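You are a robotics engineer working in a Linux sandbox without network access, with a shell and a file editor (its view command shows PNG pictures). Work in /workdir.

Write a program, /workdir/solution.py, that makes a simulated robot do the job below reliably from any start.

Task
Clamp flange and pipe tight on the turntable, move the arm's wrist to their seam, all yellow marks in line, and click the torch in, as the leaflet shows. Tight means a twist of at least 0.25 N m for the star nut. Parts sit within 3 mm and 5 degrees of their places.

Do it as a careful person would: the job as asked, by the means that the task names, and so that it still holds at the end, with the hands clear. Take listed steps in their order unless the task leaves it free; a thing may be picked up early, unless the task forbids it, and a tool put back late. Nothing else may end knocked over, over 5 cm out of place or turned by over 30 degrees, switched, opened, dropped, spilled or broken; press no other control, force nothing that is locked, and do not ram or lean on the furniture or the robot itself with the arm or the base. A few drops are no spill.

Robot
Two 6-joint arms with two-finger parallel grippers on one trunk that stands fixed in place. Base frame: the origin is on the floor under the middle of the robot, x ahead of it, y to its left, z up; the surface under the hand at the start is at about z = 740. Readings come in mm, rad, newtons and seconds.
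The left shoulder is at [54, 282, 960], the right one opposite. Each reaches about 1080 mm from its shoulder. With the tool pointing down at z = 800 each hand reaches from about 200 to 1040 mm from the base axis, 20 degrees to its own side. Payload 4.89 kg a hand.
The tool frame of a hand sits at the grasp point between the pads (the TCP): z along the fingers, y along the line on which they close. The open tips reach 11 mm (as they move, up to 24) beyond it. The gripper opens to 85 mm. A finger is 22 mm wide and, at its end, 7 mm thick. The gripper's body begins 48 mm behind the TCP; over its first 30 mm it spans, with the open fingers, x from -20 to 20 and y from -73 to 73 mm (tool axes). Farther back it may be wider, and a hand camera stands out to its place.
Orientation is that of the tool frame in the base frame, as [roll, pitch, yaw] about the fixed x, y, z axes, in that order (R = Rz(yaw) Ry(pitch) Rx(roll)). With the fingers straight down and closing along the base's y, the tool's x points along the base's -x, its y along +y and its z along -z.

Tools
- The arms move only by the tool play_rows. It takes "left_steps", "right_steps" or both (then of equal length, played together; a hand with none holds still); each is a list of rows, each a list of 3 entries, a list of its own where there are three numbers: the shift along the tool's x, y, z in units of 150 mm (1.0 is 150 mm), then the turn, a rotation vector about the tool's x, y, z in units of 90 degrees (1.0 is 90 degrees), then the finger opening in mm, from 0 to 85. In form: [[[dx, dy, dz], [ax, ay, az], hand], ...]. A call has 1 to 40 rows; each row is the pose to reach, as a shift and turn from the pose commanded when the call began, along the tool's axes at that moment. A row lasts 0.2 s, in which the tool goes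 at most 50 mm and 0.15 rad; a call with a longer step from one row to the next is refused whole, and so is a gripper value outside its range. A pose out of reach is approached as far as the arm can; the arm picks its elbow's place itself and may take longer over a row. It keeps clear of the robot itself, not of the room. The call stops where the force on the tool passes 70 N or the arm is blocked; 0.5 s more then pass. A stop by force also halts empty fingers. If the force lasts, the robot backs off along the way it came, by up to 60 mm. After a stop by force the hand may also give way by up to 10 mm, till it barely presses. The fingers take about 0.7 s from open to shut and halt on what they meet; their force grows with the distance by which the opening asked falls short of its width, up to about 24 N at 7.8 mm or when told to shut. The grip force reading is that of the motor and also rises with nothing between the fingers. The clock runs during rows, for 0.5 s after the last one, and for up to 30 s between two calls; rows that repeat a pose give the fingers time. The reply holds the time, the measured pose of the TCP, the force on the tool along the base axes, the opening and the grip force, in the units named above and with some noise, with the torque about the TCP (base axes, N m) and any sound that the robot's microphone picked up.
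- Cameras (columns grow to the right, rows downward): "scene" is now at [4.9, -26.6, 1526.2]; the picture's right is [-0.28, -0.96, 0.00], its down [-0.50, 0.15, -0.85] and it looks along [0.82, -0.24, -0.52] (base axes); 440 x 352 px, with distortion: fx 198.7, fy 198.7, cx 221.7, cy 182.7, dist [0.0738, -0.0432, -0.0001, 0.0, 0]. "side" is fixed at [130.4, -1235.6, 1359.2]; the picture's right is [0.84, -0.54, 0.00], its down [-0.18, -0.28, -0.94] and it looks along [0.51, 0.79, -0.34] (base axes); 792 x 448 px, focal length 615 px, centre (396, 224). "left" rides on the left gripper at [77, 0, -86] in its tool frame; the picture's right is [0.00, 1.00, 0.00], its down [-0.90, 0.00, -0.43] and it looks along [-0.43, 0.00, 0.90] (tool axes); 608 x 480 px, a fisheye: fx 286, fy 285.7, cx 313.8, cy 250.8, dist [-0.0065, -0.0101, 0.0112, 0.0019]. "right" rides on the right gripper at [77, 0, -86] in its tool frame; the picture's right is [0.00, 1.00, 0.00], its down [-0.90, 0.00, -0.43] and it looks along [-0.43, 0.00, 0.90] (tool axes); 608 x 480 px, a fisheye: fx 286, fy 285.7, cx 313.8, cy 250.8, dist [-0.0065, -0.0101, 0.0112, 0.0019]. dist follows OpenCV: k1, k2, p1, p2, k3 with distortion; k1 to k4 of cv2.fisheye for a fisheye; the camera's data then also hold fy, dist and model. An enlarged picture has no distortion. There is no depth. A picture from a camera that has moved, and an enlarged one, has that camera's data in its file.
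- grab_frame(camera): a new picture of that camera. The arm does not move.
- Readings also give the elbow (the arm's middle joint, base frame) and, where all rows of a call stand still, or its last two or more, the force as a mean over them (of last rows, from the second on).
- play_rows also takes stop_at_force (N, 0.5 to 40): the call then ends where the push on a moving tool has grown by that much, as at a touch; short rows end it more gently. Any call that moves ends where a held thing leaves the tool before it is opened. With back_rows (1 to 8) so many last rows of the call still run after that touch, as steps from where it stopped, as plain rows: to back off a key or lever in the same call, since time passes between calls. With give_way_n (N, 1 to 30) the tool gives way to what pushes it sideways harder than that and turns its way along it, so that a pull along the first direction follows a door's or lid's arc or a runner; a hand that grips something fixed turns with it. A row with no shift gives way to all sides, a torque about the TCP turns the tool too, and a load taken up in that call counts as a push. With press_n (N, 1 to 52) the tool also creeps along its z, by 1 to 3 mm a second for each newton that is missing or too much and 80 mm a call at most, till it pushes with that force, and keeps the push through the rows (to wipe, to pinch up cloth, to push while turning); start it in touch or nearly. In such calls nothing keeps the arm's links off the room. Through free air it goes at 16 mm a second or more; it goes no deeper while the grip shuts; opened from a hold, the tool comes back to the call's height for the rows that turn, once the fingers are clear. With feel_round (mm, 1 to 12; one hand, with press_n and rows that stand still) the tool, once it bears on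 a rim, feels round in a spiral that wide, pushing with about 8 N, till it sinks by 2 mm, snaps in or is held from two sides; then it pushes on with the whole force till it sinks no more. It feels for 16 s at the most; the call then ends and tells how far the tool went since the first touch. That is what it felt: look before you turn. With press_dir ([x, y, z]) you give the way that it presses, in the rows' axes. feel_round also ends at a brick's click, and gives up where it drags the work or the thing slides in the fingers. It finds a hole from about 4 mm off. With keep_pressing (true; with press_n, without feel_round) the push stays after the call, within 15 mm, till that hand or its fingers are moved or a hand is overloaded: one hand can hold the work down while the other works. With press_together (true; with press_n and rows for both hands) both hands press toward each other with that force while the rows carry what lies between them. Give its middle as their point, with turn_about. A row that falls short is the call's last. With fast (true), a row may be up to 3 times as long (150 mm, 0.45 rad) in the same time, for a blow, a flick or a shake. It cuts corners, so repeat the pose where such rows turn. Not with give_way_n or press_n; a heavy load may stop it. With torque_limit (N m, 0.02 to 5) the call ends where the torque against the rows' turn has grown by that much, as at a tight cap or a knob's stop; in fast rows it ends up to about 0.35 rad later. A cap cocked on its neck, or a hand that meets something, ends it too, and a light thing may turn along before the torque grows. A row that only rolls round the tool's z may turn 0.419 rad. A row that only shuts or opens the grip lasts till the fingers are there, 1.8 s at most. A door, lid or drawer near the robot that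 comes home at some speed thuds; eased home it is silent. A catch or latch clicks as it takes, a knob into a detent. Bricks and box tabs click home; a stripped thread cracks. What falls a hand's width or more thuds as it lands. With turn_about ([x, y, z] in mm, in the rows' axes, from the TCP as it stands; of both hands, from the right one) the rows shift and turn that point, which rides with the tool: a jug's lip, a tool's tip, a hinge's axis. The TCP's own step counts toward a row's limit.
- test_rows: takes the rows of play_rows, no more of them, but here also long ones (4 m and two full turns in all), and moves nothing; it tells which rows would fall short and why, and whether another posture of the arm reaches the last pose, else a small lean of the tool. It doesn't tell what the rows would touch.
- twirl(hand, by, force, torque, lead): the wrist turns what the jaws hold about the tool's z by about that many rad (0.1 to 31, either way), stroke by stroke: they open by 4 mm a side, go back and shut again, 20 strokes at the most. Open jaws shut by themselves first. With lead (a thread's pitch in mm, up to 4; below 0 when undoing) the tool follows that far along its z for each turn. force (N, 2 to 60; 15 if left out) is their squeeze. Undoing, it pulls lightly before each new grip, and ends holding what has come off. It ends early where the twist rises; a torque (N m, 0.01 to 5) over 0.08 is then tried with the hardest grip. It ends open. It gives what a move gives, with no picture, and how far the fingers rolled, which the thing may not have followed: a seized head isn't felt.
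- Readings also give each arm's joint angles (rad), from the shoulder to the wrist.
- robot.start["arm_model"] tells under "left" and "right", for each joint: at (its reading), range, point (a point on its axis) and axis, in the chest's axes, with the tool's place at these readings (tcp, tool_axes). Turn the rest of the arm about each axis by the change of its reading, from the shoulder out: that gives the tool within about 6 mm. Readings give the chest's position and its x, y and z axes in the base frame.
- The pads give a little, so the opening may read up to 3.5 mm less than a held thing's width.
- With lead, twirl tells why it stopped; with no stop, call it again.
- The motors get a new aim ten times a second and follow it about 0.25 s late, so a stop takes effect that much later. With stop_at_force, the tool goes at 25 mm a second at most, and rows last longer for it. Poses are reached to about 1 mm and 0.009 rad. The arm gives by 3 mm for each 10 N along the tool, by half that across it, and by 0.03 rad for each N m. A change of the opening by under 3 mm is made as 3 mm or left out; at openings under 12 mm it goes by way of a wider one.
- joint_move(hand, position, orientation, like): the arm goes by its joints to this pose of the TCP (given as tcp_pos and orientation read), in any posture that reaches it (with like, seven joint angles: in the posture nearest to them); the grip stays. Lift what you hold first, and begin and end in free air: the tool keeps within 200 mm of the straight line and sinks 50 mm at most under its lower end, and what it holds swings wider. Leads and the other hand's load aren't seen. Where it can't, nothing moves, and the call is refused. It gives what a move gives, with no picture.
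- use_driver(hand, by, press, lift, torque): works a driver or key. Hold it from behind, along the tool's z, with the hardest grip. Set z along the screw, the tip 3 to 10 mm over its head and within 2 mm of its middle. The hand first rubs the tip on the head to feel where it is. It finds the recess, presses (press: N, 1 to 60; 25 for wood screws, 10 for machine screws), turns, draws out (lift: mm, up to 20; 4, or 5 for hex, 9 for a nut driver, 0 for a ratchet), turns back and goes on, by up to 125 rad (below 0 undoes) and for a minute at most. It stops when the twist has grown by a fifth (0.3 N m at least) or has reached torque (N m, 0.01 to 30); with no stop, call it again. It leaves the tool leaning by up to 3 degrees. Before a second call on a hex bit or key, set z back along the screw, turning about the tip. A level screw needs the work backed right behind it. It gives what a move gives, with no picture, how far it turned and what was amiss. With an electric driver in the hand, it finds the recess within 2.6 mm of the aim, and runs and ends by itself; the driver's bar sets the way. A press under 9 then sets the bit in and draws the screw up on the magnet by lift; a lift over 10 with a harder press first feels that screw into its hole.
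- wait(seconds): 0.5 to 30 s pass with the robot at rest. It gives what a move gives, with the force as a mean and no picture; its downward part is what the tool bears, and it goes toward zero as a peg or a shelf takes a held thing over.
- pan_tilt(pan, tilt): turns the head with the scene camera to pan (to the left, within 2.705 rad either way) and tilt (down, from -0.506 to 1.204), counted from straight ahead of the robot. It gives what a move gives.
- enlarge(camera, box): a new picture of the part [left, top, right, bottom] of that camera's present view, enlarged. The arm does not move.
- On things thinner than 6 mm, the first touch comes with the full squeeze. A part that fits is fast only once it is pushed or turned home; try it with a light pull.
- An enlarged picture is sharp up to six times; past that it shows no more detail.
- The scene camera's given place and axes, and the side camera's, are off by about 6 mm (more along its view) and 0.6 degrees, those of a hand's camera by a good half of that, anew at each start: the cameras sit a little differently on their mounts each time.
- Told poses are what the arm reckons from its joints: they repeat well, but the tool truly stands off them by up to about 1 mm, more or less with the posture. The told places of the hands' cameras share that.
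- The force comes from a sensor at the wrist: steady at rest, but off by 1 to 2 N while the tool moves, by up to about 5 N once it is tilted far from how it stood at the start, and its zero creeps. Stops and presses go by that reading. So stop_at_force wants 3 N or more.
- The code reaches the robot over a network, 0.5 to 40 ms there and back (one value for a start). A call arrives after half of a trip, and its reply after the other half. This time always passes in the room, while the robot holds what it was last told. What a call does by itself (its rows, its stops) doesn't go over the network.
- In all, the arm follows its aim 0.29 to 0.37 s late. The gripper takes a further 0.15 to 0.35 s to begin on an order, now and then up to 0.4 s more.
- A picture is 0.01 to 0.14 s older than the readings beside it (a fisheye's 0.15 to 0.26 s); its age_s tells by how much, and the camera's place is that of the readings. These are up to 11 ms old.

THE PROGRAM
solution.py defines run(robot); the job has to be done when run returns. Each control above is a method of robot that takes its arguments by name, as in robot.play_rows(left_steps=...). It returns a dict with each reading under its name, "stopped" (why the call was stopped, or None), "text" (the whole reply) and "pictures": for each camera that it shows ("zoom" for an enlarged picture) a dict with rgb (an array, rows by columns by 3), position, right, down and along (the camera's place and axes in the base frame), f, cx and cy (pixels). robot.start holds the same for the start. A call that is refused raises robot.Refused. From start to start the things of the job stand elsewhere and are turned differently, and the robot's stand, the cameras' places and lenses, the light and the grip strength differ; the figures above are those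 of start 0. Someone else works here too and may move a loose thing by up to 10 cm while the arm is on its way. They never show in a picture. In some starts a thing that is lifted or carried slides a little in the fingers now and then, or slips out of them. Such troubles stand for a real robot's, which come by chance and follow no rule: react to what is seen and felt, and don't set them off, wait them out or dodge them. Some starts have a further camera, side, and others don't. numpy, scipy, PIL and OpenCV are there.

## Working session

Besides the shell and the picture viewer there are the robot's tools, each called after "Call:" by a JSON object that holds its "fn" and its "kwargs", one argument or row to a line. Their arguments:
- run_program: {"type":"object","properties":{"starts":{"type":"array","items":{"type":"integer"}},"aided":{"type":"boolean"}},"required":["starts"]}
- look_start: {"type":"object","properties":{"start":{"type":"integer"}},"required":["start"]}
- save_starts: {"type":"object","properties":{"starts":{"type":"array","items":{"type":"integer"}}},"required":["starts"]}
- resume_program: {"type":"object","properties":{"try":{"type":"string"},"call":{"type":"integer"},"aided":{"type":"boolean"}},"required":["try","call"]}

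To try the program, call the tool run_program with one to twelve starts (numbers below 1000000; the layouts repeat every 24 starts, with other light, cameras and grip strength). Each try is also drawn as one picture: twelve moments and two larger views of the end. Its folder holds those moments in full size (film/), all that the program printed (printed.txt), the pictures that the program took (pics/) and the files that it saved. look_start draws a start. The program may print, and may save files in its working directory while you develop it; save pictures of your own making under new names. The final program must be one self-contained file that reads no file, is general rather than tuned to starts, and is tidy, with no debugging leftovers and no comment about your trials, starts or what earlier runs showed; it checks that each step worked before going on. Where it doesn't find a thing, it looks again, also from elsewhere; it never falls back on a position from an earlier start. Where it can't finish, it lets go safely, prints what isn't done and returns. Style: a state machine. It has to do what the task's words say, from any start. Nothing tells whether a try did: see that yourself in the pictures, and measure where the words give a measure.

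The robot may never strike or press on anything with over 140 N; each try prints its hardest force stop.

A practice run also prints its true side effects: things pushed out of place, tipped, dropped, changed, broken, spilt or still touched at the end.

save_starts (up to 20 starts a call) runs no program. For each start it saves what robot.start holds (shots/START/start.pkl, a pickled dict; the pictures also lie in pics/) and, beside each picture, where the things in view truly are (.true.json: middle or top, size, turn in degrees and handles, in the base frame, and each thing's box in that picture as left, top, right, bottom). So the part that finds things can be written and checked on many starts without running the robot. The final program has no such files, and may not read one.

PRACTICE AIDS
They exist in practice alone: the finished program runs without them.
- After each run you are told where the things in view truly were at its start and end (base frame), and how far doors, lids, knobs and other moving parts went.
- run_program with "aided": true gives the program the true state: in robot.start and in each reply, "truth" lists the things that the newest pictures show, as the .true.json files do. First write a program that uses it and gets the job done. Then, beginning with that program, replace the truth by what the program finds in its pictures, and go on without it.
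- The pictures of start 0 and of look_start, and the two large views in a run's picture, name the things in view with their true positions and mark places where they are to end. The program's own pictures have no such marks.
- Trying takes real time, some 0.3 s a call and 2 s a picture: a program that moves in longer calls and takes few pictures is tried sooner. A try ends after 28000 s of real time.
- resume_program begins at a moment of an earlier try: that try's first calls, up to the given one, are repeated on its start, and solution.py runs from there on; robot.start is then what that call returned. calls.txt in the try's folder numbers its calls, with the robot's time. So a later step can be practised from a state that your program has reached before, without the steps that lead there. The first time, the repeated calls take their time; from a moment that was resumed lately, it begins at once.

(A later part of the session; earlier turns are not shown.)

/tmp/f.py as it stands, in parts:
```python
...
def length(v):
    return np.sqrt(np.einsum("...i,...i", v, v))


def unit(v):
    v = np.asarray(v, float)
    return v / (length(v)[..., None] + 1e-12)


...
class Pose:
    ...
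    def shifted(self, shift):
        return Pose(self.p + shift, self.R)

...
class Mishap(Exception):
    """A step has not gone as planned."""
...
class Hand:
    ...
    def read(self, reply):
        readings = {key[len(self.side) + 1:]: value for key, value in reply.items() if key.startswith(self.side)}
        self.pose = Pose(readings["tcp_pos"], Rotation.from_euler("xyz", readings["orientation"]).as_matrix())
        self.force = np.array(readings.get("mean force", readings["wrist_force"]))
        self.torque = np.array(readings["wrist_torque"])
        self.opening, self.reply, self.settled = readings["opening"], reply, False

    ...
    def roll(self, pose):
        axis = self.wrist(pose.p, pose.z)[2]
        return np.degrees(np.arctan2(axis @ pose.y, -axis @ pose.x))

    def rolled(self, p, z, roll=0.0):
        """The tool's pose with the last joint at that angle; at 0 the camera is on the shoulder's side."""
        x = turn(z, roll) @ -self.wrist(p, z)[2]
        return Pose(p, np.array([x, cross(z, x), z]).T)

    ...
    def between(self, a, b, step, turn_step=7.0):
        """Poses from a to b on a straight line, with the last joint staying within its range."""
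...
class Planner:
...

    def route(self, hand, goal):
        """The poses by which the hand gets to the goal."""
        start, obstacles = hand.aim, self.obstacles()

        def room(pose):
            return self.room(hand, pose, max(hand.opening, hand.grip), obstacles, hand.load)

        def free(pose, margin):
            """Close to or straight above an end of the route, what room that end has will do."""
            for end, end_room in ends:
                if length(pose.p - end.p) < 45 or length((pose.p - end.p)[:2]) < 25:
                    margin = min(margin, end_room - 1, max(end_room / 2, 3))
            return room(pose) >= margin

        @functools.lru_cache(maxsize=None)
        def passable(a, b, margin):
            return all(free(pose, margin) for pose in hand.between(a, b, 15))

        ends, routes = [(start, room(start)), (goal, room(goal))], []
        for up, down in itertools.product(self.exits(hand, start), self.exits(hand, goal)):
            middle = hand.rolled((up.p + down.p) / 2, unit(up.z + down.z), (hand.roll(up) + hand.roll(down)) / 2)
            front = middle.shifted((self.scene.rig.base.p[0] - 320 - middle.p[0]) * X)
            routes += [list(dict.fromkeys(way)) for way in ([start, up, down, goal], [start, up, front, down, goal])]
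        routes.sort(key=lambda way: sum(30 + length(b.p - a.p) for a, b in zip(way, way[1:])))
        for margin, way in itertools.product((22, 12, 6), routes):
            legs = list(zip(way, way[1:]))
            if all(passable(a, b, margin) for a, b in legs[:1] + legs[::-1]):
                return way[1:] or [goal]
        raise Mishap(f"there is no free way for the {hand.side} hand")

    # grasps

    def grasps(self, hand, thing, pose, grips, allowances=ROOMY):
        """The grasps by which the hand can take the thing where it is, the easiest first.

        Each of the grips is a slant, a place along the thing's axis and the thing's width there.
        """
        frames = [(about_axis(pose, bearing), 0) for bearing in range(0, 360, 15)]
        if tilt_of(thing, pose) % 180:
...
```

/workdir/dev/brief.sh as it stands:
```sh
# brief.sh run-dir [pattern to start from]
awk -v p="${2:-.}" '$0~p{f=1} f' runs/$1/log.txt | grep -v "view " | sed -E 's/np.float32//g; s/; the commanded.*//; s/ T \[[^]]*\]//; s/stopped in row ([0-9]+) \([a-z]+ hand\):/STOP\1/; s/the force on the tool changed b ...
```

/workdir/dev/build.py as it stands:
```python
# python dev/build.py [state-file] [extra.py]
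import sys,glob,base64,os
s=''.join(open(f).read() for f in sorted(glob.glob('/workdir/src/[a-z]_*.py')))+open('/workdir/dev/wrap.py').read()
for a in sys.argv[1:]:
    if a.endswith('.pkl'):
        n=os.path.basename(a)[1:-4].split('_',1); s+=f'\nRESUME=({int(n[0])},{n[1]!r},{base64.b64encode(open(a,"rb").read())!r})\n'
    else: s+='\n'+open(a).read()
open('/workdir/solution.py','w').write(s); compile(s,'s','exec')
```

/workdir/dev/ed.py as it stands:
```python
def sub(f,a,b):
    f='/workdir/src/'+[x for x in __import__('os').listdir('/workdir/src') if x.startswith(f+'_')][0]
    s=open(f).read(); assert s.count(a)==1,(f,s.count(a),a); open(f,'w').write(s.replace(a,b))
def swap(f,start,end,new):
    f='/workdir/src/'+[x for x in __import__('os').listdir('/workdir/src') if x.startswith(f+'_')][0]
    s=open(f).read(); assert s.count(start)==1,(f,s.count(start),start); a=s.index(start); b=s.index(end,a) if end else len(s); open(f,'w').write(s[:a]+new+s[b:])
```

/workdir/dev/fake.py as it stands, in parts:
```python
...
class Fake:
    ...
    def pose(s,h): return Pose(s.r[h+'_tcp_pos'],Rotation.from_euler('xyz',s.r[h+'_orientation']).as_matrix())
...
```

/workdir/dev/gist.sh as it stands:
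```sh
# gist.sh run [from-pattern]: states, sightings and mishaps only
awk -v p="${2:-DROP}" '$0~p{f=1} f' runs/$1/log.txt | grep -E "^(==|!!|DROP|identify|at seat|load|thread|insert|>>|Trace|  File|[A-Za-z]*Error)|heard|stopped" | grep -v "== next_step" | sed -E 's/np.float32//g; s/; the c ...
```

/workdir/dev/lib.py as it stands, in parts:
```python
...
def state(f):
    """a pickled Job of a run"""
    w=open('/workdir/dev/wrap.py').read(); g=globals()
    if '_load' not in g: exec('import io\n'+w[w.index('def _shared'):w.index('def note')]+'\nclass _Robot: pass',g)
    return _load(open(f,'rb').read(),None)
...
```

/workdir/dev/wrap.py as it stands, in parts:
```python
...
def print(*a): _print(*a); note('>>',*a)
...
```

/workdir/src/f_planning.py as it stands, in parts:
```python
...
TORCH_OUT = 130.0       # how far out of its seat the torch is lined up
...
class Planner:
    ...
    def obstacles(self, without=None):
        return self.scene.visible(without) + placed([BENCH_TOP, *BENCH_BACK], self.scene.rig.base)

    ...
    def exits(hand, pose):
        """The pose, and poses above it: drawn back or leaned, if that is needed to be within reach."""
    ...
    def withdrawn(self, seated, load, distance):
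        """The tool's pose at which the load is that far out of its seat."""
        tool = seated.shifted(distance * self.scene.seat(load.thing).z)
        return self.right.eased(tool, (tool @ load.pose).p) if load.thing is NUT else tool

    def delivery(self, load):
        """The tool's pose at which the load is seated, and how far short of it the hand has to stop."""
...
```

Call:
{"fn": "run_program", "kwargs": {
  "starts": [96,1071,1068,1030,1042,1049,1048,1041,1052,1001,1034,1065]
}}

```text
start 96: the program ran to its end; ended at 598 s after 243 calls; force stops 0; side effects: none; picture: runs/031_start96/film.png
truly, at the start (base frame, mm): copper mandrel middle [706.0, -52.0, 758.0], turned -99.0 degrees; steel flange middle [851.0, 43.0, 746.0], turned 94.0 degrees; pipe stub middle [718.0, 58.0, 765.0], turned -52.0 degrees; brass clamp washer middle [983.0, 39.0, 745.0], turned -174.0 degrees; star nut middle [796.0, 250.0, 755.0], turned -110.0 degrees; teaching torch middle [893.0, -489.0, 756.0], turned -45.0 degrees; wrist middle [743.0, -412.0, 901.0], turned to 0.0 degrees (shut 0.0, open 60.0); forearm middle [788.0, -352.0, 910.0], turned to 45.0 degrees (shut 15.0, open 120.0); upper arm middle [856.0, -340.0, 945.0], turned to 90.0 degrees (shut -15.0, open 105.0)
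truly, at the end (base frame, mm): copper mandrel middle [820.0, -130.0, 825.0], turned -102.0 degrees; steel flange middle [820.0, -130.0, 821.0], turned 88.0 degrees; pipe stub middle [820.0, -130.0, 852.0], turned -71.0 degrees; brass clamp washer middle [820.0, -130.0, 882.0], turned 166.0 degrees; star nut middle [820.0, -130.0, 902.0], turned -158.0 degrees; teaching torch middle [821.0, -217.0, 897.0], turned 4.0 degrees
truly, parts that move: wrist turns from 0 (shut) to 60 (open) degrees: 0 at the start, 0 to 45.5 on the way, 45.4 at the end; forearm turns from 15 (shut) to 120 (open) degrees: 45 at the start, 44.7 to 91.2 on the way, 90.2 at the end; upper arm turns from -15 (shut) to 105 (open) degrees: 90 at the start, -0.9 to 90.4 on the way, -0.3 at the end
Trouble: the torch slipped out
end: attempts {'washer': 2, 'star nut': 2, 'torch': 4}

start 1071: the program ran to its end; ended at 563 s after 232 calls; force stops 0; side effects: none; picture: runs/031_start1071/film.png
truly, at the start (base frame, mm): copper mandrel middle [887.0, 233.0, 758.0], turned 88.0 degrees; steel flange middle [663.0, -19.0, 746.0], turned 101.0 degrees; pipe stub middle [977.0, 154.0, 765.0], turned -169.0 degrees; brass clamp washer middle [695.0, 176.0, 745.0], turned 95.0 degrees; star nut middle [821.0, 5.0, 755.0], turned 166.0 degrees; teaching torch middle [874.0, -625.0, 756.0], turned 141.0 degrees; forearm middle [788.0, -352.0, 910.0], turned to 45.0 degrees (shut 15.0, open 120.0); wrist middle [743.0, -412.0, 901.0], turned to 0.0 degrees (shut 0.0, open 60.0); upper arm middle [856.0, -340.0, 945.0], turned to 90.0 degrees (shut -15.0, open 105.0)
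truly, at the end (base frame, mm): copper mandrel middle [820.0, -130.0, 825.0], turned 68.0 degrees; steel flange middle [821.0, -130.0, 821.0], turned 89.0 degrees; pipe stub middle [820.0, -130.0, 852.0], turned 172.0 degrees; brass clamp washer middle [820.0, -130.0, 882.0], turned 75.0 degrees; star nut middle [820.0, -130.0, 902.0], turned 114.0 degrees; teaching torch middle [820.0, -218.0, 897.0], turned 149.0 degrees
truly, parts that move: forearm turns from 15 (shut) to 120 (open) degrees: 45 at the start, 44.3 to 91.2 on the way, 90.3 at the end; wrist turns from 0 (shut) to 60 (open) degrees: 0 at the start, 0 to 45.6 on the way, 45.3 at the end; upper arm turns from -15 (shut) to 105 (open) degrees: 90 at the start, -0.3 to 90.2 on the way, -0.1 at the end
end: attempts {'mandrel': 2, 'pipe': 2, 'torch': 2}

start 1068: the program ran to its end; ended at 579 s after 231 calls; force stops 0; side effects: none; picture: runs/031_start1068/film.png
truly, at the start (base frame, mm): copper mandrel middle [713.0, -50.0, 758.0], turned -82.0 degrees; steel flange middle [837.0, -97.0, 746.0], turned -119.0 degrees; pipe stub middle [659.0, -267.0, 765.0], turned -170.0 degrees; brass clamp washer middle [689.0, 37.0, 745.0], turned -82.0 degrees; star nut middle [915.0, 114.0, 755.0], turned 130.0 degrees; teaching torch middle [752.0, -740.0, 756.0], turned 72.0 degrees; forearm middle [788.0, -452.0, 910.0], turned to 45.0 degrees (shut 15.0, open 120.0); upper arm middle [855.0, -440.0, 945.0], turned to 90.0 degrees (shut -15.0, open 105.0); wrist middle [743.0, -512.0, 901.0], turned to 0.0 degrees (shut 0.0, open 60.0)
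truly, at the end (base frame, mm): copper mandrel middle [820.0, -230.0, 825.0], turned -103.0 degrees; steel flange middle [820.0, -230.0, 821.0], turned -89.0 degrees; pipe stub middle [819.0, -230.0, 852.0], turned -170.0 degrees; brass clamp washer middle [820.0, -230.0, 882.0], turned -105.0 degrees; star nut middle [820.0, -230.0, 902.0], turned 73.0 degrees; teaching torch middle [820.0, -318.0, 897.0], turned 148.0 degrees; wrist middle [829.0, -328.0, 893.0], turned to 45.4 degrees (shut 0.0, open 60.0)
truly, parts that move: forearm turns from 15 (shut) to 120 (open) degrees: 45 at the start, 44.8 to 91.2 on the way, 90.3 at the end; upper arm turns from -15 (shut) to 105 (open) degrees: 90 at the start, -0.5 to 90.3 on the way, -0.1 at the end; wrist turns from 0 (shut) to 60 (open) degrees: 0 at the start, 0 to 45.6 on the way, 45.4 at the end
Trouble: the washer slipped out
end: attempts {'washer': 3, 'star nut': 2, 'torch': 2}

start 1030: the program ran to its end; ended at 534 s after 213 calls; force stops 0; side effects: none; picture: runs/031_start1030/film.png
truly, at the start (base frame, mm): copper mandrel middle [670.0, -58.0, 758.0], turned 59.0 degrees; steel flange middle [663.0, 79.0, 746.0], turned 112.0 degrees; pipe stub middle [713.0, 232.0, 765.0], turned 146.0 degrees; brass clamp washer middle [804.0, 72.0, 745.0], turned 162.0 degrees; star nut middle [780.0, 227.0, 755.0], turned 71.0 degrees; teaching torch middle [761.0, -454.0, 756.0], turned -151.0 degrees; forearm middle [788.0, -352.0, 910.0], turned to 45.0 degrees (shut 15.0, open 120.0); wrist middle [743.0, -412.0, 901.0], turned to 0.0 degrees (shut 0.0, open 60.0); upper arm middle [856.0, -340.0, 945.0], turned to 90.0 degrees (shut -15.0, open 105.0)
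truly, at the end (base frame, mm): copper mandrel middle [820.0, -130.0, 825.0], turned 56.0 degrees; steel flange middle [820.0, -130.0, 821.0], turned 89.0 degrees; pipe stub middle [819.0, -130.0, 852.0], turned 131.0 degrees; brass clamp washer middle [820.0, -130.0, 882.0], turned 157.0 degrees; star nut middle [820.0, -130.0, 902.0], turned 24.0 degrees; teaching torch middle [820.0, -217.0, 897.0], turned 148.0 degrees
truly, parts that move: forearm turns from 15 (shut) to 120 (open) degrees: 45 at the start, 44.5 to 90.4 on the way, 90.3 at the end; wrist turns from 0 (shut) to 60 (open) degrees: 0 at the start, 0 to 45.7 on the way, 45.4 at the end; upper arm turns from -15 (shut) to 105 (open) degrees: 90 at the start, -0.6 to 90.2 on the way, -0.2 at the end
end: attempts {'star nut': 2, 'torch': 2}

start 1042: the program ran to its end; ended at 561 s after 232 calls; force stops 0; side effects: none; picture: runs/031_start1042/film.png
truly, at the start (base frame, mm): copper mandrel middle [803.0, 180.0, 758.0], turned -149.0 degrees; steel flange middle [679.0, -217.0, 746.0], turned 27.0 degrees; pipe stub middle [687.0, 15.0, 765.0], turned -1.0 degrees; brass clamp washer middle [663.0, 129.0, 745.0], turned -106.0 degrees; star nut middle [989.0, 139.0, 755.0], turned 39.0 degrees; teaching torch middle [865.0, -473.0, 756.0], turned 29.0 degrees; forearm middle [788.0, -352.0, 910.0], turned to 45.0 degrees (shut 15.0, open 120.0); wrist middle [743.0, -412.0, 901.0], turned to 0.0 degrees (shut 0.0, open 60.0); upper arm middle [856.0, -340.0, 945.0], turned to 90.0 degrees (shut -15.0, open 105.0)
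truly, at the end (base frame, mm): copper mandrel middle [820.0, -130.0, 825.0], turned -155.0 degrees; steel flange middle [820.0, -130.0, 821.0], turned 21.0 degrees; pipe stub middle [819.0, -130.0, 852.0], turned -5.0 degrees; brass clamp washer middle [820.0, -130.0, 882.0], turned -131.0 degrees; star nut middle [820.0, -130.0, 902.0], turned -11.0 degrees; teaching torch middle [820.0, -218.0, 897.0], turned 148.0 degrees
truly, parts that move: forearm turns from 15 (shut) to 120 (open) degrees: 45 at the start, 44.6 to 91.8 on the way, 90.3 at the end; wrist turns from 0 (shut) to 60 (open) degrees: 0 at the start, 0 to 45.8 on the way, 45.4 at the end; upper arm turns from -15 (shut) to 105 (open) degrees: 90 at the start, -0.8 to 90.2 on the way, -0.1 at the end
Trouble: the mandrel slipped out
end: attempts {'mandrel': 3, 'star nut': 2, 'torch': 2}

start 1049: the program ran to its end; ended at 563 s after 229 calls; force stops 0; side effects: none; picture: runs/031_start1049/film.png
truly, at the start (base frame, mm): copper mandrel middle [877.0, 28.0, 758.0], turned 98.0 degrees; steel flange middle [816.0, 171.0, 746.0], turned -164.0 degrees; pipe stub middle [668.0, -207.0, 765.0], turned -103.0 degrees; brass clamp washer middle [774.0, 10.0, 745.0], turned -159.0 degrees; star nut middle [924.0, 205.0, 755.0], turned -12.0 degrees; teaching torch middle [946.0, -456.0, 756.0], turned 93.0 degrees; wrist middle [743.0, -412.0, 901.0], turned to 0.0 degrees (shut 0.0, open 60.0); forearm middle [788.0, -352.0, 910.0], turned to 45.0 degrees (shut 15.0, open 120.0); upper arm middle [856.0, -340.0, 945.0], turned to 90.0 degrees (shut -15.0, open 105.0)
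truly, at the end (base frame, mm): copper mandrel middle [820.0, -130.0, 825.0], turned 90.0 degrees; steel flange middle [820.0, -130.0, 821.0], turned 178.0 degrees; pipe stub middle [819.0, -130.0, 852.0], turned -112.0 degrees; brass clamp washer middle [820.0, -130.0, 882.0], turned -162.0 degrees; star nut middle [820.0, -130.0, 902.0], turned -77.0 degrees; teaching torch middle [820.0, -217.0, 897.0], turned -1.0 degrees
truly, parts that move: wrist turns from 0 (shut) to 60 (open) degrees: 0 at the start, 0 to 45.5 on the way, 45.4 at the end; forearm turns from 15 (shut) to 120 (open) degrees: 45 at the start, 44.6 to 90.3 on the way, 90.3 at the end; upper arm turns from -15 (shut) to 105 (open) degrees: 90 at the start, -0.5 to 90.2 on the way, -0.2 at the end
Trouble: the star nut slipped out
end: attempts {'star nut': 4, 'torch': 2}

start 1048: the program ran to its end; ended at 576 s after 235 calls; force stops 0; side effects: none; picture: runs/031_start1048/film.png
truly, at the start (base frame, mm): copper mandrel middle [790.0, 172.0, 758.0], turned 42.0 degrees; steel flange middle [793.0, -1.0, 746.0], turned 31.0 degrees; pipe stub middle [718.0, 58.0, 765.0], turned 100.0 degrees; brass clamp washer middle [947.0, 62.0, 745.0], turned -9.0 degrees; star nut middle [655.0, -165.0, 755.0], turned 49.0 degrees; teaching torch middle [878.0, -500.0, 756.0], turned 58.0 degrees; wrist middle [743.0, -412.0, 901.0], turned to 0.0 degrees (shut 0.0, open 60.0); forearm middle [788.0, -352.0, 910.0], turned to 45.0 degrees (shut 15.0, open 120.0); upper arm middle [856.0, -340.0, 945.0], turned to 90.0 degrees (shut -15.0, open 105.0)
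truly, at the end (base frame, mm): copper mandrel middle [820.0, -130.0, 825.0], turned 25.0 degrees; steel flange middle [820.0, -130.0, 821.0], turned 70.0 degrees; pipe stub middle [820.0, -130.0, 852.0], turned 84.0 degrees; brass clamp washer middle [820.0, -130.0, 882.0], turned 20.0 degrees; star nut middle [820.0, -130.0, 902.0], turned 19.0 degrees; teaching torch middle [821.0, -217.0, 897.0], turned -30.0 degrees
truly, parts that move: wrist turns from 0 (shut) to 60 (open) degrees: 0 at the start, 0 to 45.6 on the way, 45.4 at the end; forearm turns from 15 (shut) to 120 (open) degrees: 45 at the start, 44.7 to 90.4 on the way, 90.3 at the end; upper arm turns from -15 (shut) to 105 (open) degrees: 90 at the start, -0.6 to 90.4 on the way, -0.3 at the end
Trouble: the washer slipped out
end: attempts {'washer': 4, 'torch': 2}

start 1041: the program ran to its end; ended at 588 s after 247 calls; force stops 0; side effects: none; picture: runs/031_start1041/film.png
truly, at the start (base frame, mm): copper mandrel middle [847.0, 16.0, 758.0], turned -178.0 degrees; steel flange middle [687.0, -35.0, 746.0], turned 108.0 degrees; pipe stub middle [927.0, 23.0, 765.0], turned -140.0 degrees; brass clamp washer middle [910.0, 128.0, 745.0], turned -10.0 degrees; star nut middle [956.0, 220.0, 755.0], turned -24.0 degrees; teaching torch middle [801.0, -510.0, 756.0], turned 110.0 degrees; forearm middle [788.0, -352.0, 910.0], turned to 45.0 degrees (shut 15.0, open 120.0); wrist middle [743.0, -412.0, 901.0], turned to 0.0 degrees (shut 0.0, open 60.0); upper arm middle [856.0, -340.0, 945.0], turned to 90.0 degrees (shut -15.0, open 105.0)
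truly, at the end (base frame, mm): copper mandrel middle [820.0, -130.0, 825.0], turned 172.0 degrees; steel flange middle [820.0, -130.0, 821.0], turned 105.0 degrees; pipe stub middle [819.0, -130.0, 852.0], turned -145.0 degrees; brass clamp washer middle [820.0, -130.0, 882.0], turned -15.0 degrees; star nut middle [820.0, -130.0, 902.0], turned -84.0 degrees; teaching torch middle [820.0, -218.0, 897.0], turned 136.0 degrees
truly, parts that move: forearm turns from 15 (shut) to 120 (open) degrees: 45 at the start, 44.2 to 90.5 on the way, 90.3 at the end; wrist turns from 0 (shut) to 60 (open) degrees: 0 at the start, 0 to 45.6 on the way, 45.3 at the end; upper arm turns from -15 (shut) to 105 (open) degrees: 90 at the start, -0.2 to 90.2 on the way, -0.1 at the end
Trouble: the fingers didn't close on the mandrel
end: attempts {'mandrel': 3, 'star nut': 2, 'torch': 3}

start 1052: the program ran to its end; ended at 665 s after 273 calls; force stops 0; side effects: none; picture: runs/031_start1052/film.png
truly, at the start (base frame, mm): copper mandrel middle [756.0, 190.0, 758.0], turned 154.0 degrees; steel flange middle [964.0, 18.0, 746.0], turned -50.0 degrees; pipe stub middle [779.0, 17.0, 765.0], turned -178.0 degrees; brass clamp washer middle [963.0, 176.0, 745.0], turned -104.0 degrees; star nut middle [848.0, 7.0, 755.0], turned 176.0 degrees; teaching torch middle [929.0, -462.0, 758.0], turned -21.0 degrees; forearm middle [788.0, -352.0, 910.0], turned to 45.0 degrees (shut 15.0, open 120.0); wrist middle [743.0, -412.0, 901.0], turned to 0.0 degrees (shut 0.0, open 60.0); upper arm middle [856.0, -340.0, 945.0], turned to 90.0 degrees (shut -15.0, open 105.0)
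truly, at the end (base frame, mm): copper mandrel middle [820.0, -130.0, 825.0], turned 134.0 degrees; steel flange middle [820.0, -130.0, 821.0], turned -23.0 degrees; pipe stub middle [820.0, -130.0, 852.0], turned 177.0 degrees; brass clamp washer middle [820.0, -130.0, 882.0], turned -139.0 degrees; star nut middle [820.0, -130.0, 902.0], turned 142.0 degrees; teaching torch middle [820.0, -218.0, 897.0], turned 115.0 degrees
truly, parts that move: forearm turns from 15 (shut) to 120 (open) degrees: 45 at the start, 44.4 to 90.5 on the way, 90.1 at the end; wrist turns from 0 (shut) to 60 (open) degrees: 0 at the start, 0 to 45.6 on the way, 45.4 at the end; upper arm turns from -15 (shut) to 105 (open) degrees: 90 at the start, -0.4 to 90.2 on the way, -0 at the end
Trouble: the flange slipped out
Trouble: there is no free way for the right hand
Trouble: the torch slipped out
end: attempts {'flange': 4, 'washer': 2, 'torch': 6}

start 1001: the program ran to its end; ended at 554 s after 219 calls; force stops 0; side effects: none; picture: runs/031_start1001/film.png
truly, at the start (base frame, mm): copper mandrel middle [877.0, 28.0, 758.0], turned 98.0 degrees; steel flange middle [816.0, 171.0, 746.0], turned -164.0 degrees; pipe stub middle [668.0, -207.0, 765.0], turned -103.0 degrees; brass clamp washer middle [774.0, 10.0, 745.0], turned -159.0 degrees; star nut middle [924.0, 204.0, 755.0], turned -12.0 degrees; teaching torch middle [945.0, -457.0, 756.0], turned 93.0 degrees; wrist middle [743.0, -412.0, 901.0], turned to 0.0 degrees (shut 0.0, open 60.0); forearm middle [788.0, -352.0, 910.0], turned to 45.0 degrees (shut 15.0, open 120.0); upper arm middle [856.0, -340.0, 945.0], turned to 90.0 degrees (shut -15.0, open 105.0)
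truly, at the end (base frame, mm): copper mandrel middle [820.0, -130.0, 825.0], turned 91.0 degrees; steel flange middle [820.0, -130.0, 821.0], turned 177.0 degrees; pipe stub middle [820.0, -129.0, 852.0], turned -107.0 degrees; brass clamp washer middle [820.0, -130.0, 882.0], turned -163.0 degrees; star nut middle [820.0, -130.0, 902.0], turned -85.0 degrees; teaching torch middle [820.0, -218.0, 897.0], turned -1.0 degrees
truly, parts that move: wrist turns from 0 (shut) to 60 (open) degrees: 0 at the start, 0 to 45.5 on the way, 45.4 at the end; forearm turns from 15 (shut) to 120 (open) degrees: 45 at the start, 44.9 to 91.8 on the way, 90.3 at the end; upper arm turns from -15 (shut) to 105 (open) degrees: 90 at the start, -0.5 to 90.1 on the way, -0.2 at the end
end: attempts {'star nut': 2, 'torch': 2}

start 1034: the program ran to its end; ended at 507 s after 202 calls; force stops 0; side effects: none; picture: runs/031_start1034/film.png
truly, at the start (base frame, mm): copper mandrel middle [736.0, 141.0, 758.0], turned 162.0 degrees; steel flange middle [679.0, -191.0, 746.0], turned 37.0 degrees; pipe stub middle [907.0, 12.0, 765.0], turned 82.0 degrees; brass clamp washer middle [696.0, -28.0, 745.0], turned -7.0 degrees; star nut middle [750.0, 52.0, 755.0], turned 103.0 degrees; teaching torch middle [822.0, -486.0, 756.0], turned -158.0 degrees; wrist middle [743.0, -412.0, 901.0], turned to 0.0 degrees (shut 0.0, open 60.0); forearm middle [788.0, -352.0, 910.0], turned to 45.0 degrees (shut 15.0, open 120.0); upper arm middle [856.0, -340.0, 945.0], turned to 90.0 degrees (shut -15.0, open 105.0)
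truly, at the end (base frame, mm): copper mandrel middle [820.0, -130.0, 825.0], turned 145.0 degrees; steel flange middle [820.0, -130.0, 821.0], turned 32.0 degrees; pipe stub middle [820.0, -130.0, 852.0], turned 78.0 degrees; brass clamp washer middle [820.0, -130.0, 882.0], turned -12.0 degrees; star nut middle [820.0, -130.0, 902.0], turned 52.0 degrees; teaching torch middle [820.0, -218.0, 897.0], turned 157.0 degrees
truly, parts that move: wrist turns from 0 (shut) to 60 (open) degrees: 0 at the start, 0 to 46.4 on the way, 45.4 at the end; forearm turns from 15 (shut) to 120 (open) degrees: 45 at the start, 44.6 to 90.4 on the way, 90.3 at the end; upper arm turns from -15 (shut) to 105 (open) degrees: 90 at the start, -0.5 to 90.1 on the way, -0.2 at the end
end: attempts {'torch': 2}

start 1065: the program ran to its end; ended at 574 s after 227 calls; force stops 0; side effects: none; picture: runs/031_start1065/film.png
truly, at the start (base frame, mm): copper mandrel middle [847.0, 16.0, 758.0], turned -178.0 degrees; steel flange middle [687.0, -36.0, 746.0], turned 108.0 degrees; pipe stub middle [927.0, 22.0, 765.0], turned -140.0 degrees; brass clamp washer middle [910.0, 128.0, 745.0], turned -10.0 degrees; star nut middle [956.0, 220.0, 755.0], turned -24.0 degrees; teaching torch middle [801.0, -510.0, 756.0], turned 110.0 degrees; wrist middle [743.0, -412.0, 901.0], turned to 0.0 degrees (shut 0.0, open 60.0); forearm middle [788.0, -352.0, 910.0], turned to 45.0 degrees (shut 15.0, open 120.0); upper arm middle [856.0, -340.0, 945.0], turned to 90.0 degrees (shut -15.0, open 105.0)
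truly, at the end (base frame, mm): copper mandrel middle [820.0, -130.0, 825.0], turned 175.0 degrees; steel flange middle [819.0, -130.0, 821.0], turned 103.0 degrees; pipe stub middle [819.0, -130.0, 852.0], turned -145.0 degrees; brass clamp washer middle [820.0, -130.0, 882.0], turned -18.0 degrees; star nut middle [820.0, -130.0, 902.0], turned -79.0 degrees; teaching torch middle [820.0, -218.0, 897.0], turned 132.0 degrees
truly, parts that move: wrist turns from 0 (shut) to 60 (open) degrees: 0 at the start, 0 to 46 on the way, 45.4 at the end; forearm turns from 15 (shut) to 120 (open) degrees: 45 at the start, 44.5 to 91.5 on the way, 90.2 at the end; upper arm turns from -15 (shut) to 105 (open) degrees: 90 at the start, -0.4 to 90 on the way, -0.2 at the end
end: attempts {'star nut': 2, 'torch': 3}
```

```bash
cd /workdir; sh dev/brief.sh 031_start1041 "== approach mandrel" | head -40; echo ------; sh dev/gist.sh 031_start1052 "== approach torch" 170
```

```text
== approach mandrel call 51
 52   70.8 r [842.9  15.2  98.4] z [0.41, 0.1, -0.91] q6 6 F [ 1.2 -0.1 -0.4] op 49.3 
 53   71.8 r [843.3  15.   98.4] z [0.41, 0.11, -0.91] q6 6 F [ 1.3  0.2 -0.6] op 49.3 
identify mandrel [1.35] [846.5  15.5 740. ] [0. 0. 1.]
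 55   72.8 r [843.3  15.   98.4] z [0.41, 0.11, -0.91] q6 6 F [ 1.2  0.4 -0.4] op 49.3 
== pick mandrel call 55
 56   75.9 r [843.1  15.   38.8] z [0.41, 0.11, -0.91] q6 6 F [0.7 0.5 0.1] op 49.3 
 57   77.6 r [843.2  14.9  38.8] z [0.41, 0.11, -0.91] q6 6 F [ 0.9  0.4 -0.2] op 0.0 
>> Trouble: the fingers didn't close on the mandrel
== recover mandrel call 57
 58   78.9 r [843.2  14.8  38.8] z [0.41, 0.11, -0.91] q6 6 F [ 0.9  0.3 -0.3] op 20.0 
 59   81.2 r [826.7  10.4  74.9] z [0.41, 0.11, -0.91] q6 6 F [ 1.5  0.  -0.4] op 20.0 
== check_seat mandrel call 59
 60   83.9 r [ 819.4 -130.3  215.8] z [0.32, 0.12, -0.94] q6 0 F [0.5 0.4 0.2] op 85.3 
 61   84.9 r [ 819.5 -130.2  215.4] z [0.32, 0.12, -0.94] q6 0 F [ 0.8  0.2 -0.3] op 85.3 
at seat mandrel 0.17 [ 0.  -0.6 71.2] [-0.009, 0.007, 1.0]
== next_step mandrel call 62
== find mandrel call 62
 63   87.1 r [ 639.  -100.6  389.6] z [0.35, 0.0, -0.94] q6 18 F [ 1.9  0.5 -0.4] op 85.3 
 64   88.1 r [ 639.  -100.5  390. ] z [0.34, 0.0, -0.94] q6 18 F [ 2.1  0.9 -0.3] op 85.3 
identify flange [1.35] [686.8 -35.4 740. ] [ 0. -0.  1.]
identify pipe [1.5] [927.2  22.3 740. ] [-0.  0.  1.]
identify washer [1.44] [910.  128.1 740. ] [-0. -0.  1.]
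identify star nut [1.41] [956.6 220.  740. ] [ 0. -0.  1.]
identify mandrel [1.3] [760.5  58.7 740. ] [0. 0. 1.]
== approach mandrel call 70
 71   91.5 r [756.2  58.1  98.7] z [0.41, 0.11, -0.91] q6 11 F [ 0.5 -0.1 -0.4] op 49.3 
 72   92.5 r [756.3  58.   98.5] z [0.41, 0.11, -0.91] q6 11 F [ 1.1 -0.1 -0. ] op 49.3 
identify mandrel [1.36] [759.9  58.3 740.1] [0. 0. 1.]
 74   93.5 r [756.3  58.   98.5] z [0.41, 0.11, -0.91] q6 11 F [ 1.2 -0.2  0.1] op 49.3 
== pick mandrel call 74
 75   96.6 r [756.5  58.1  38.3] z [0.41, 0.11, -0.91] q6 11 F [ 1.3 -0.3  0.6] op 49.3 
 76   98.6 r [756.5  58.1  38.3] z [0.41, 0.11, -0.91] q6 11 F [ 1.6 -0.4  0.8] op 26.4 
 77  100.0 r [756.3  57.4  98.2] z [0.41, 0.11, -0.91] q6 11 F [ 0.8 -0.3 -2.7] op 26.4 
== thread mandrel call 77
 78  103.2 r [ 815.8 -130.3  216.9] z [0.42, 0.08, -0.9] q6 2 F [ 1.8 -0.2 -2.2] op 26.4 
 79  104.2 r [ 815.6 -130.3  216.7] z [0.42, 0.08, -0.9] q6 2 F [ 1.4  0.4 -2.1] op 26.4 
load mandrel [1.33, 1.3, 1.3, 1.03, 1.27, 0.75, 0.69] moved [ 0.2  0.5 -0. ] [-0.1  0.1  0.1] mate [-0.   0.1  0. ]
 81  106.5 r [ 815.8 -130.3  211. ] z [0.42, 0.08, -0.9] q6 2 F [ 1.4  0.7 -1.9] op 26.4 
 82  111.2 r [ 815.9 -130.5  112.6] z [0.42, 0.07, -0.9] q6 2 F [ 1.5 -0.1 -1.5] op 26.4 
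------
== approach torch call 219
identify torch [1.37] [ 926.2 -481.7  756.5] [-0.1 -1.  -0. ]
== pick torch call 223
== insert torch call 226
>> Trouble: there is no free way for the right hand
== recover torch call 226
== set_down torch call 226
229  574.9 r [ 738.4 -519.5   31.4] z [-0.0, 0.0, -1.0] q6 130 F [ 1.2 -0.7 -1.5] op 26.9 STOP7 
== approach torch call 231
identify torch [1.44] [ 766.8 -513.2  755.3] [-0.9 -0.5 -0. ]
== pick torch call 235
238  588.1 r [ 742.2 -526.8   85.8] z [0.01, 0.0, -1.0] q6 130 F [ 0.3 -0.9 -0.2] op 0.0 STOP4 the held thing left the tool
>> Trouble: the torch slipped out
== recover torch call 238
== find torch call 240
identify torch [1.34] [ 765.5 -513.1  755.7] [-0.9 -0.5  0. ]
== approach torch call 244
identify torch [1.41] [ 765.1 -513.3  755.3] [-0.9 -0.5 -0. ]
== pick torch call 248
== insert torch call 251
load torch [1.21, 1.0, 1.13, 1.1, 1.07, 0.63, 0.68] moved [-0.2 -0.1  0.3] [0.  0.3 0.2] mate [0. 0. 0.]
insert: gap 1.0946653566438185
== check_seat torch call 258
at seat torch 1.31 [0.3 0.4 1. ] [-0.003, -0.708, 0.706]
== click_in torch call 261
264  646.8 r [ 816.1 -218.3  211.8] z [0.0, -0.0, -1.0] q6 -85 F [ 0.5 -0.6  1.5] op 0.0 STOP12 
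267  651.8 r [ 816.4 -217.5  210.7] z [0.02, -0.01, -1.0] q6 -84 F [-1.7 -0.1 30.6] op 0.0 heard: snap
== check_seat torch call 268
at seat torch 1.26 [-0.2  0.6  1.2] [-0.004, -0.71, 0.704]
== finish torch call 272
```

View /workdir/runs/031_start1052/film.png

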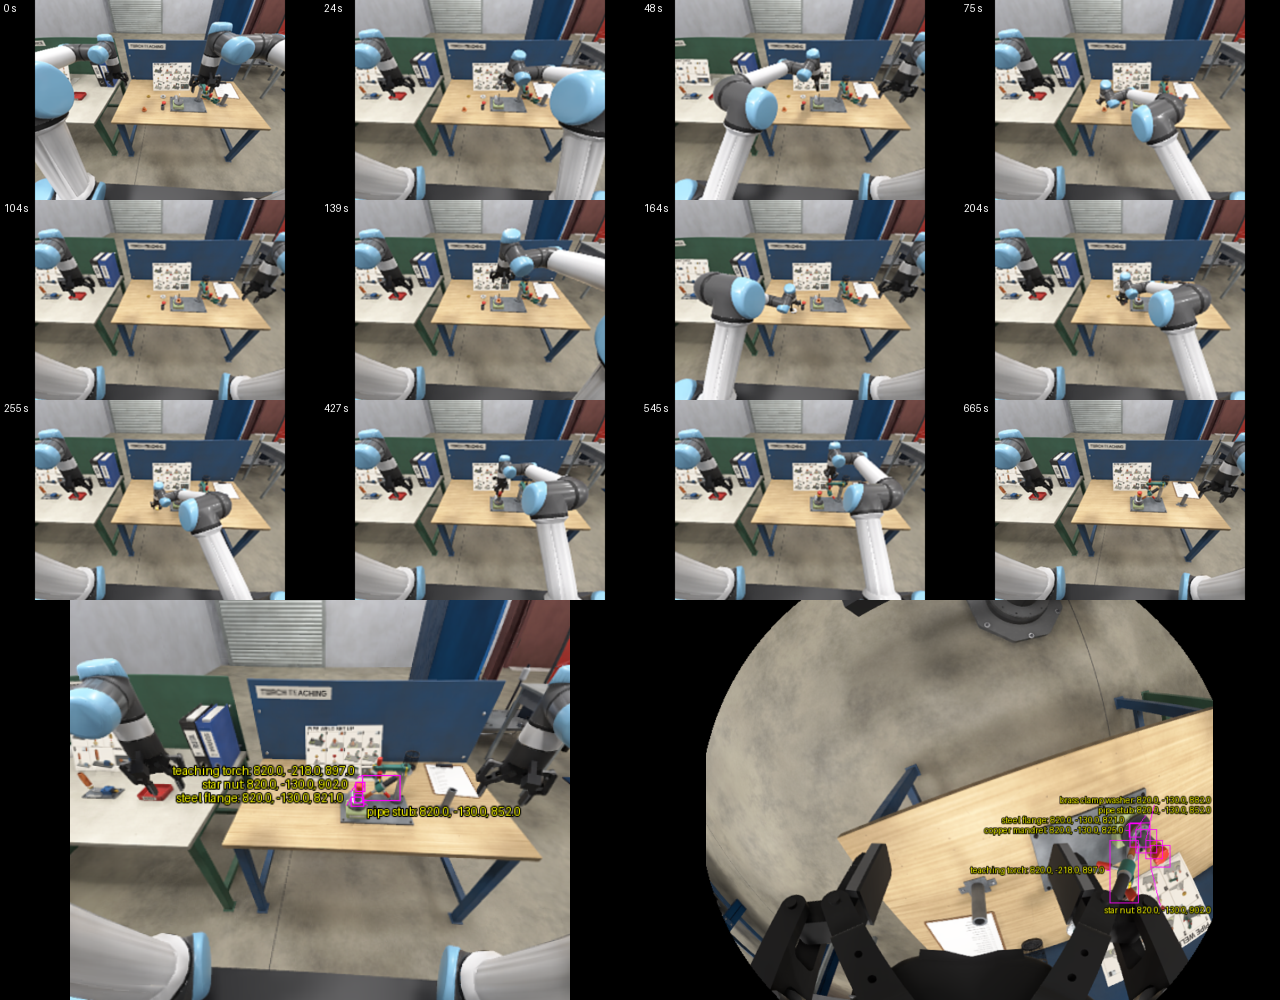

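```bash
cd /workdir && sh dev/brief.sh 031_start1052 "== approach torch" | head -24; cat > dev/t63.py <<'E'
exec(open('/workdir/dev/lib.py').read())
job=state('runs/031_start1052/s226_insert.pkl'); P=job.planner; h=job.right; load=h.load
d=P.delivery(load); goal=P.withdrawn(d[0],load,TORCH_OUT); obs=P.obstacles()
def room(p): return P.room(h,p,max(h.opening,h.grip),obs,load)
print('start',h.aim.p,h.aim.z,h.roll(h.aim),room(h.aim)); print('goal',goal.p,goal.z,h.roll(goal),room(goal))
for name,e in (('s',h.aim),('g',goal)):
    for p in P.exits(h,e): print(name,p.p,p.z,round(room(p),1),round(min(room(q) for q in h.between(e,p,15)),1))
for u in P.exits(h,h.aim)[-3:]:
    for dn in P.exits(h,goal): print(u.p,dn.p,np.round([room(q) for q in h.between(u,dn,15)]))
E
python dev/t63.py
```

```text
== approach torch call 219
220  556.9 r [ 924.7 -510.1   89.7] z [-0.14, 0.06, -0.99] q6 81 F [ 1.  -0.3 -0.2] op 49.6 
221  557.9 r [ 924.8 -510.2   89.7] z [-0.14, 0.06, -0.99] q6 81 F [ 0.8 -0.2 -0. ] op 49.6 
identify torch [1.37] [ 926.2 -481.7  756.5] [-0.1 -1.  -0. ]
223  560.4 r [ 925.  -510.3   90.6] z [-0.14, 0.06, -0.99] q6 80 F [ 0.3 -1.1  0.2] op 49.6 
== pick torch call 223
224  563.4 r [ 925.1 -510.6   30.6] z [-0.14, 0.06, -0.99] q6 80 F [0.4 0.1 0.7] op 49.6 
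225  564.7 r [ 925.  -510.7   30.3] z [-0.14, 0.06, -0.99] q6 80 F [ 0.5 -0.2  0.2] op 26.9 
226  566.2 r [ 925.2 -511.    89.7] z [-0.14, 0.06, -0.99] q6 80 F [ 0.6 -0.4 -2.4] op 26.9 
== insert torch call 226
>> Trouble: there is no free way for the right hand
== recover torch call 226
== set_down torch call 226
227  571.6 r [ 738.6 -519.6   92.7] z [-0.0, 0.0, -1.0] q6 130 F [ 1.1 -0.1 -2.1] op 26.9 
228  572.7 r [ 738.1 -519.4   54.3] z [-0.0, 0.0, -1.0] q6 130 F [ 0.2 -0.2 -2.6] op 26.9 
229  574.9 r [ 738.4 -519.5   31.4] z [-0.0, 0.0, -1.0] q6 130 F [ 1.2 -0.7 -1.5] op 26.9 STOP7 
230  576.2 r [ 738.4 -519.5   31.5] z [-0.0, 0.0, -1.0] q6 130 F [ 1.  -0.4 -0.1] op 44.8 
231  577.5 r [ 737.8 -518.9   91.5] z [-0.0, 0.0, -1.0] q6 130 F [ 0.9 -0.4  0.5] op 44.8 
== next_step torch call 231
== approach torch call 231
232  579.0 r [ 737.8 -519.2   86.6] z [0.0, -0.0, -1.0] q6 131 F [ 0.8  0.  -0.3] op 48.6 
233  580.0 r [ 737.8 -519.2   86.6] z [0.0, -0.0, -1.0] q6 131 F [ 0.7 -0.2 -0.3] op 48.6 
identify torch [1.44] [ 766.8 -513.2  755.3] [-0.9 -0.5 -0. ]
235  582.3 r [ 742.4 -527.1   86.4] z [0.01, -0.0, -1.0] q6 130 F [ 0.8 -0.2  0.1] op 48.6 
start [ 925.37 -510.47  829.91] [-0.13  0.06 -0.99] 80.25418250115048 12.940374335245629
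goal [ 807.33 -336.2  1030.4 ] [ 0.76 -0.45 -0.46] 56.25485941987448 15.000000000000021
s [ 925.37 -510.47  829.91] [-0.13  0.06 -0.99] 12.9 12.9
s [ 925.37 -510.47  850.  ] [-0.13  0.06 -0.99] 12.9 12.9
s [ 925.37 -510.47  910.  ] [-0.08  0.06 -0.99] 13.5 13.0
s [ 915.42 -509.43  910.  ] [-0.13  0.06 -0.99] 8.2 8.2
s [ 925.37 -510.47  980.  ] [ 0.02  0.05 -1.  ] 17.9 0.3
s [ 885.58 -506.31  980.  ] [-0.13  0.06 -0.99] 15.8 0.1
s [ 925.37 -510.47 1040.  ] [ 0.07  0.04 -1.  ] 30.0 -1.1
s [ 865.69 -504.23 1040.  ] [-0.13  0.06 -0.99] 30.0 -1.1
s [ 925.37 -510.47 1100.  ] [ 0.18  0.03 -0.98] 30.0 -2.2
s [ 835.86 -501.1  1100.  ] [-0.13  0.06 -0.99] 30.0 -2.6
s [ 925.37 -510.47 1160.  ] [ 0.28  0.02 -0.96] 30.0 -2.3
s [ 796.07 -496.94 1160.  ] [-0.13  0.06 -0.99] 30.0 0.7
g [ 807.33 -336.2  1030.4 ] [ 0.76 -0.45 -0.46] 15.0 15.0
g [ 807.33 -336.2  1040.  ] [ 0.76 -0.45 -0.46] 21.8 21.8
g [ 807.33 -336.2  1100.  ] [ 0.76 -0.45 -0.46] 30.0 24.8
g [ 807.33 -336.2  1160.  ] [ 0.76 -0.45 -0.46] 30.0 25.2
[ 835.86 -501.1  1100.  ] [ 807.33 -336.2  1030.4 ] [30. 30. 30. 30. 30. 30. 30. 30. 30. 30. 30. 27. 15.]
[ 835.86 -501.1  1100.  ] [ 807.33 -336.2  1040.  ] [30. 30. 30. 30. 30. 30. 30. 30. 30. 30. 30. 22.]
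[ 835.86 -501.1  1100.  ] [ 807.33 -336.2  1100.  ] [30. 30. 30. 30. 30. 30. 30. 30. 30. 30. 30. 30.]
[ 835.86 -501.1  1100.  ] [ 807.33 -336.2  1160.  ] [30. 30. 30. 30. 30. 30. 30. 30. 30. 30. 30. 30.]
[ 925.37 -510.47 1160.  ] [ 807.33 -336.2  1030.4 ] [30. 30. 30. 30. 30. 30. 30. 30. 30. 30. 30. 30. 30. 30. 30. 27. 15.]
[ 925.37 -510.47 1160.  ] [ 807.33 -336.2  1040.  ] [30. 30. 30. 30. 30. 30. 30. 30. 30. 30. 30. 30. 30. 30. 30. 30. 22.]
[ 925.37 -510.47 1160.  ] [ 807.33 -336.2  1100.  ] [30. 30. 30. 30. 30. 30. 30. 30. 30. 30. 30. 30. 30. 30. 30.]
[ 925.37 -510.47 1160.  ] [ 807.33 -336.2  1160.  ] [30. 30. 30. 30. 30. 30. 30. 30. 30. 30. 30. 30. 30. 30. 30.]
[ 796.07 -496.94 1160.  ] [ 807.33 -336.2  1030.4 ] [30. 30. 30. 30. 30. 30. 30. 30. 30. 30. 30. 30. 29. 15.]
[ 796.07 -496.94 1160.  ] [ 807.33 -336.2  1040.  ] [30. 30. 30. 30. 30. 30. 30. 30. 30. 30. 30. 30. 30. 22.]
[ 796.07 -496.94 1160.  ] [ 807.33 -336.2  1100.  ] [30. 30. 30. 30. 30. 30. 30. 30. 30. 30. 30. 30.]
[ 796.07 -496.94 1160.  ] [ 807.33 -336.2  1160.  ] [30. 30. 30. 30. 30. 30. 30. 30. 30. 30. 30.]
```

```bash
cd /workdir && python - <<'E'
exec(open('dev/ed.py').read())
swap('f','    def route(self, hand, goal):','    # grasps','''    def detours(self, hand, start, goal):
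        """Ways from the start to the goal: over the top, and round the front."""
        for up, down in itertools.product(self.exits(hand, start), self.exits(hand, goal)):
            middle = hand.rolled((up.p + down.p) / 2, unit(up.z + down.z), (hand.roll(up) + hand.roll(down)) / 2)
            front = middle.shifted((self.scene.rig.base.p[0] - 320 - middle.p[0]) * X)
            yield [start, up, down, goal]
            yield [start, up, front, down, goal]

    def route(self, hand, goal):
        """The poses by which the hand gets to the goal, drawing back first if something overhangs it."""
        start, obstacles = hand.aim, self.obstacles()

        def room(pose):
            return self.room(hand, pose, max(hand.opening, hand.grip), obstacles, hand.load)

        def free(pose, margin):
            """Close to or straight above an end of the route, what room that end has will do."""
            for end, end_room in ends:
                if length(pose.p - end.p) < 45 or length((pose.p - end.p)[:2]) < 25:
                    margin = min(margin, end_room - 1, max(end_room / 2, 3))
            return room(pose) >= margin

        @functools.lru_cache(maxsize=None)
        def passable(a, b, margin):
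            return all(free(pose, margin) for pose in hand.between(a, b, 15))

        ends = [(start, room(start)), (goal, room(goal))]
        for first in (start, start.shifted(-90 * X), start.shifted(-180 * X)):
            routes = [list(dict.fromkeys([start, *way])) for way in self.detours(hand, first, goal)]
            routes.sort(key=lambda way: sum(30 + length(b.p - a.p) for a, b in zip(way, way[1:])))
            for margin, way in itertools.product((22, 12, 6), routes):
                legs = list(zip(way, way[1:]))
                if all(passable(a, b, margin) for a, b in legs[:1] + legs[::-1]):
                    return way[1:] or [goal]
        raise Mishap(f"there is no free way for the {hand.side} hand")

''')
E
cat >> dev/t63.py <<'E'
import time; t=time.time(); print([p.p for p in P.route(h,goal)],time.time()-t)
E
python dev/t63.py | tail -1; python dev/final.py /tmp/f.py; python dev/build.py
```

```text
[ 796.07 -496.94 1160.  ] [ 807.33 -336.2  1160.  ] [30. 30. 30. 30. 30. 30. 30. 30. 30. 30. 30.]
used once __matmul__ 67
unused in edges {'eye'}
1777 linesTraceback (most recent call last):
  File "/workdir/dev/t63.py", line 10, in <module>
    import time; t=time.time(); print([p.p for p in P.route(h,goal)],time.time()-t)
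                                                    ~~~~~~~^^^^^^^^
  File "<string>", line 1203, in route
Mishap: there is no free way for the right hand
```

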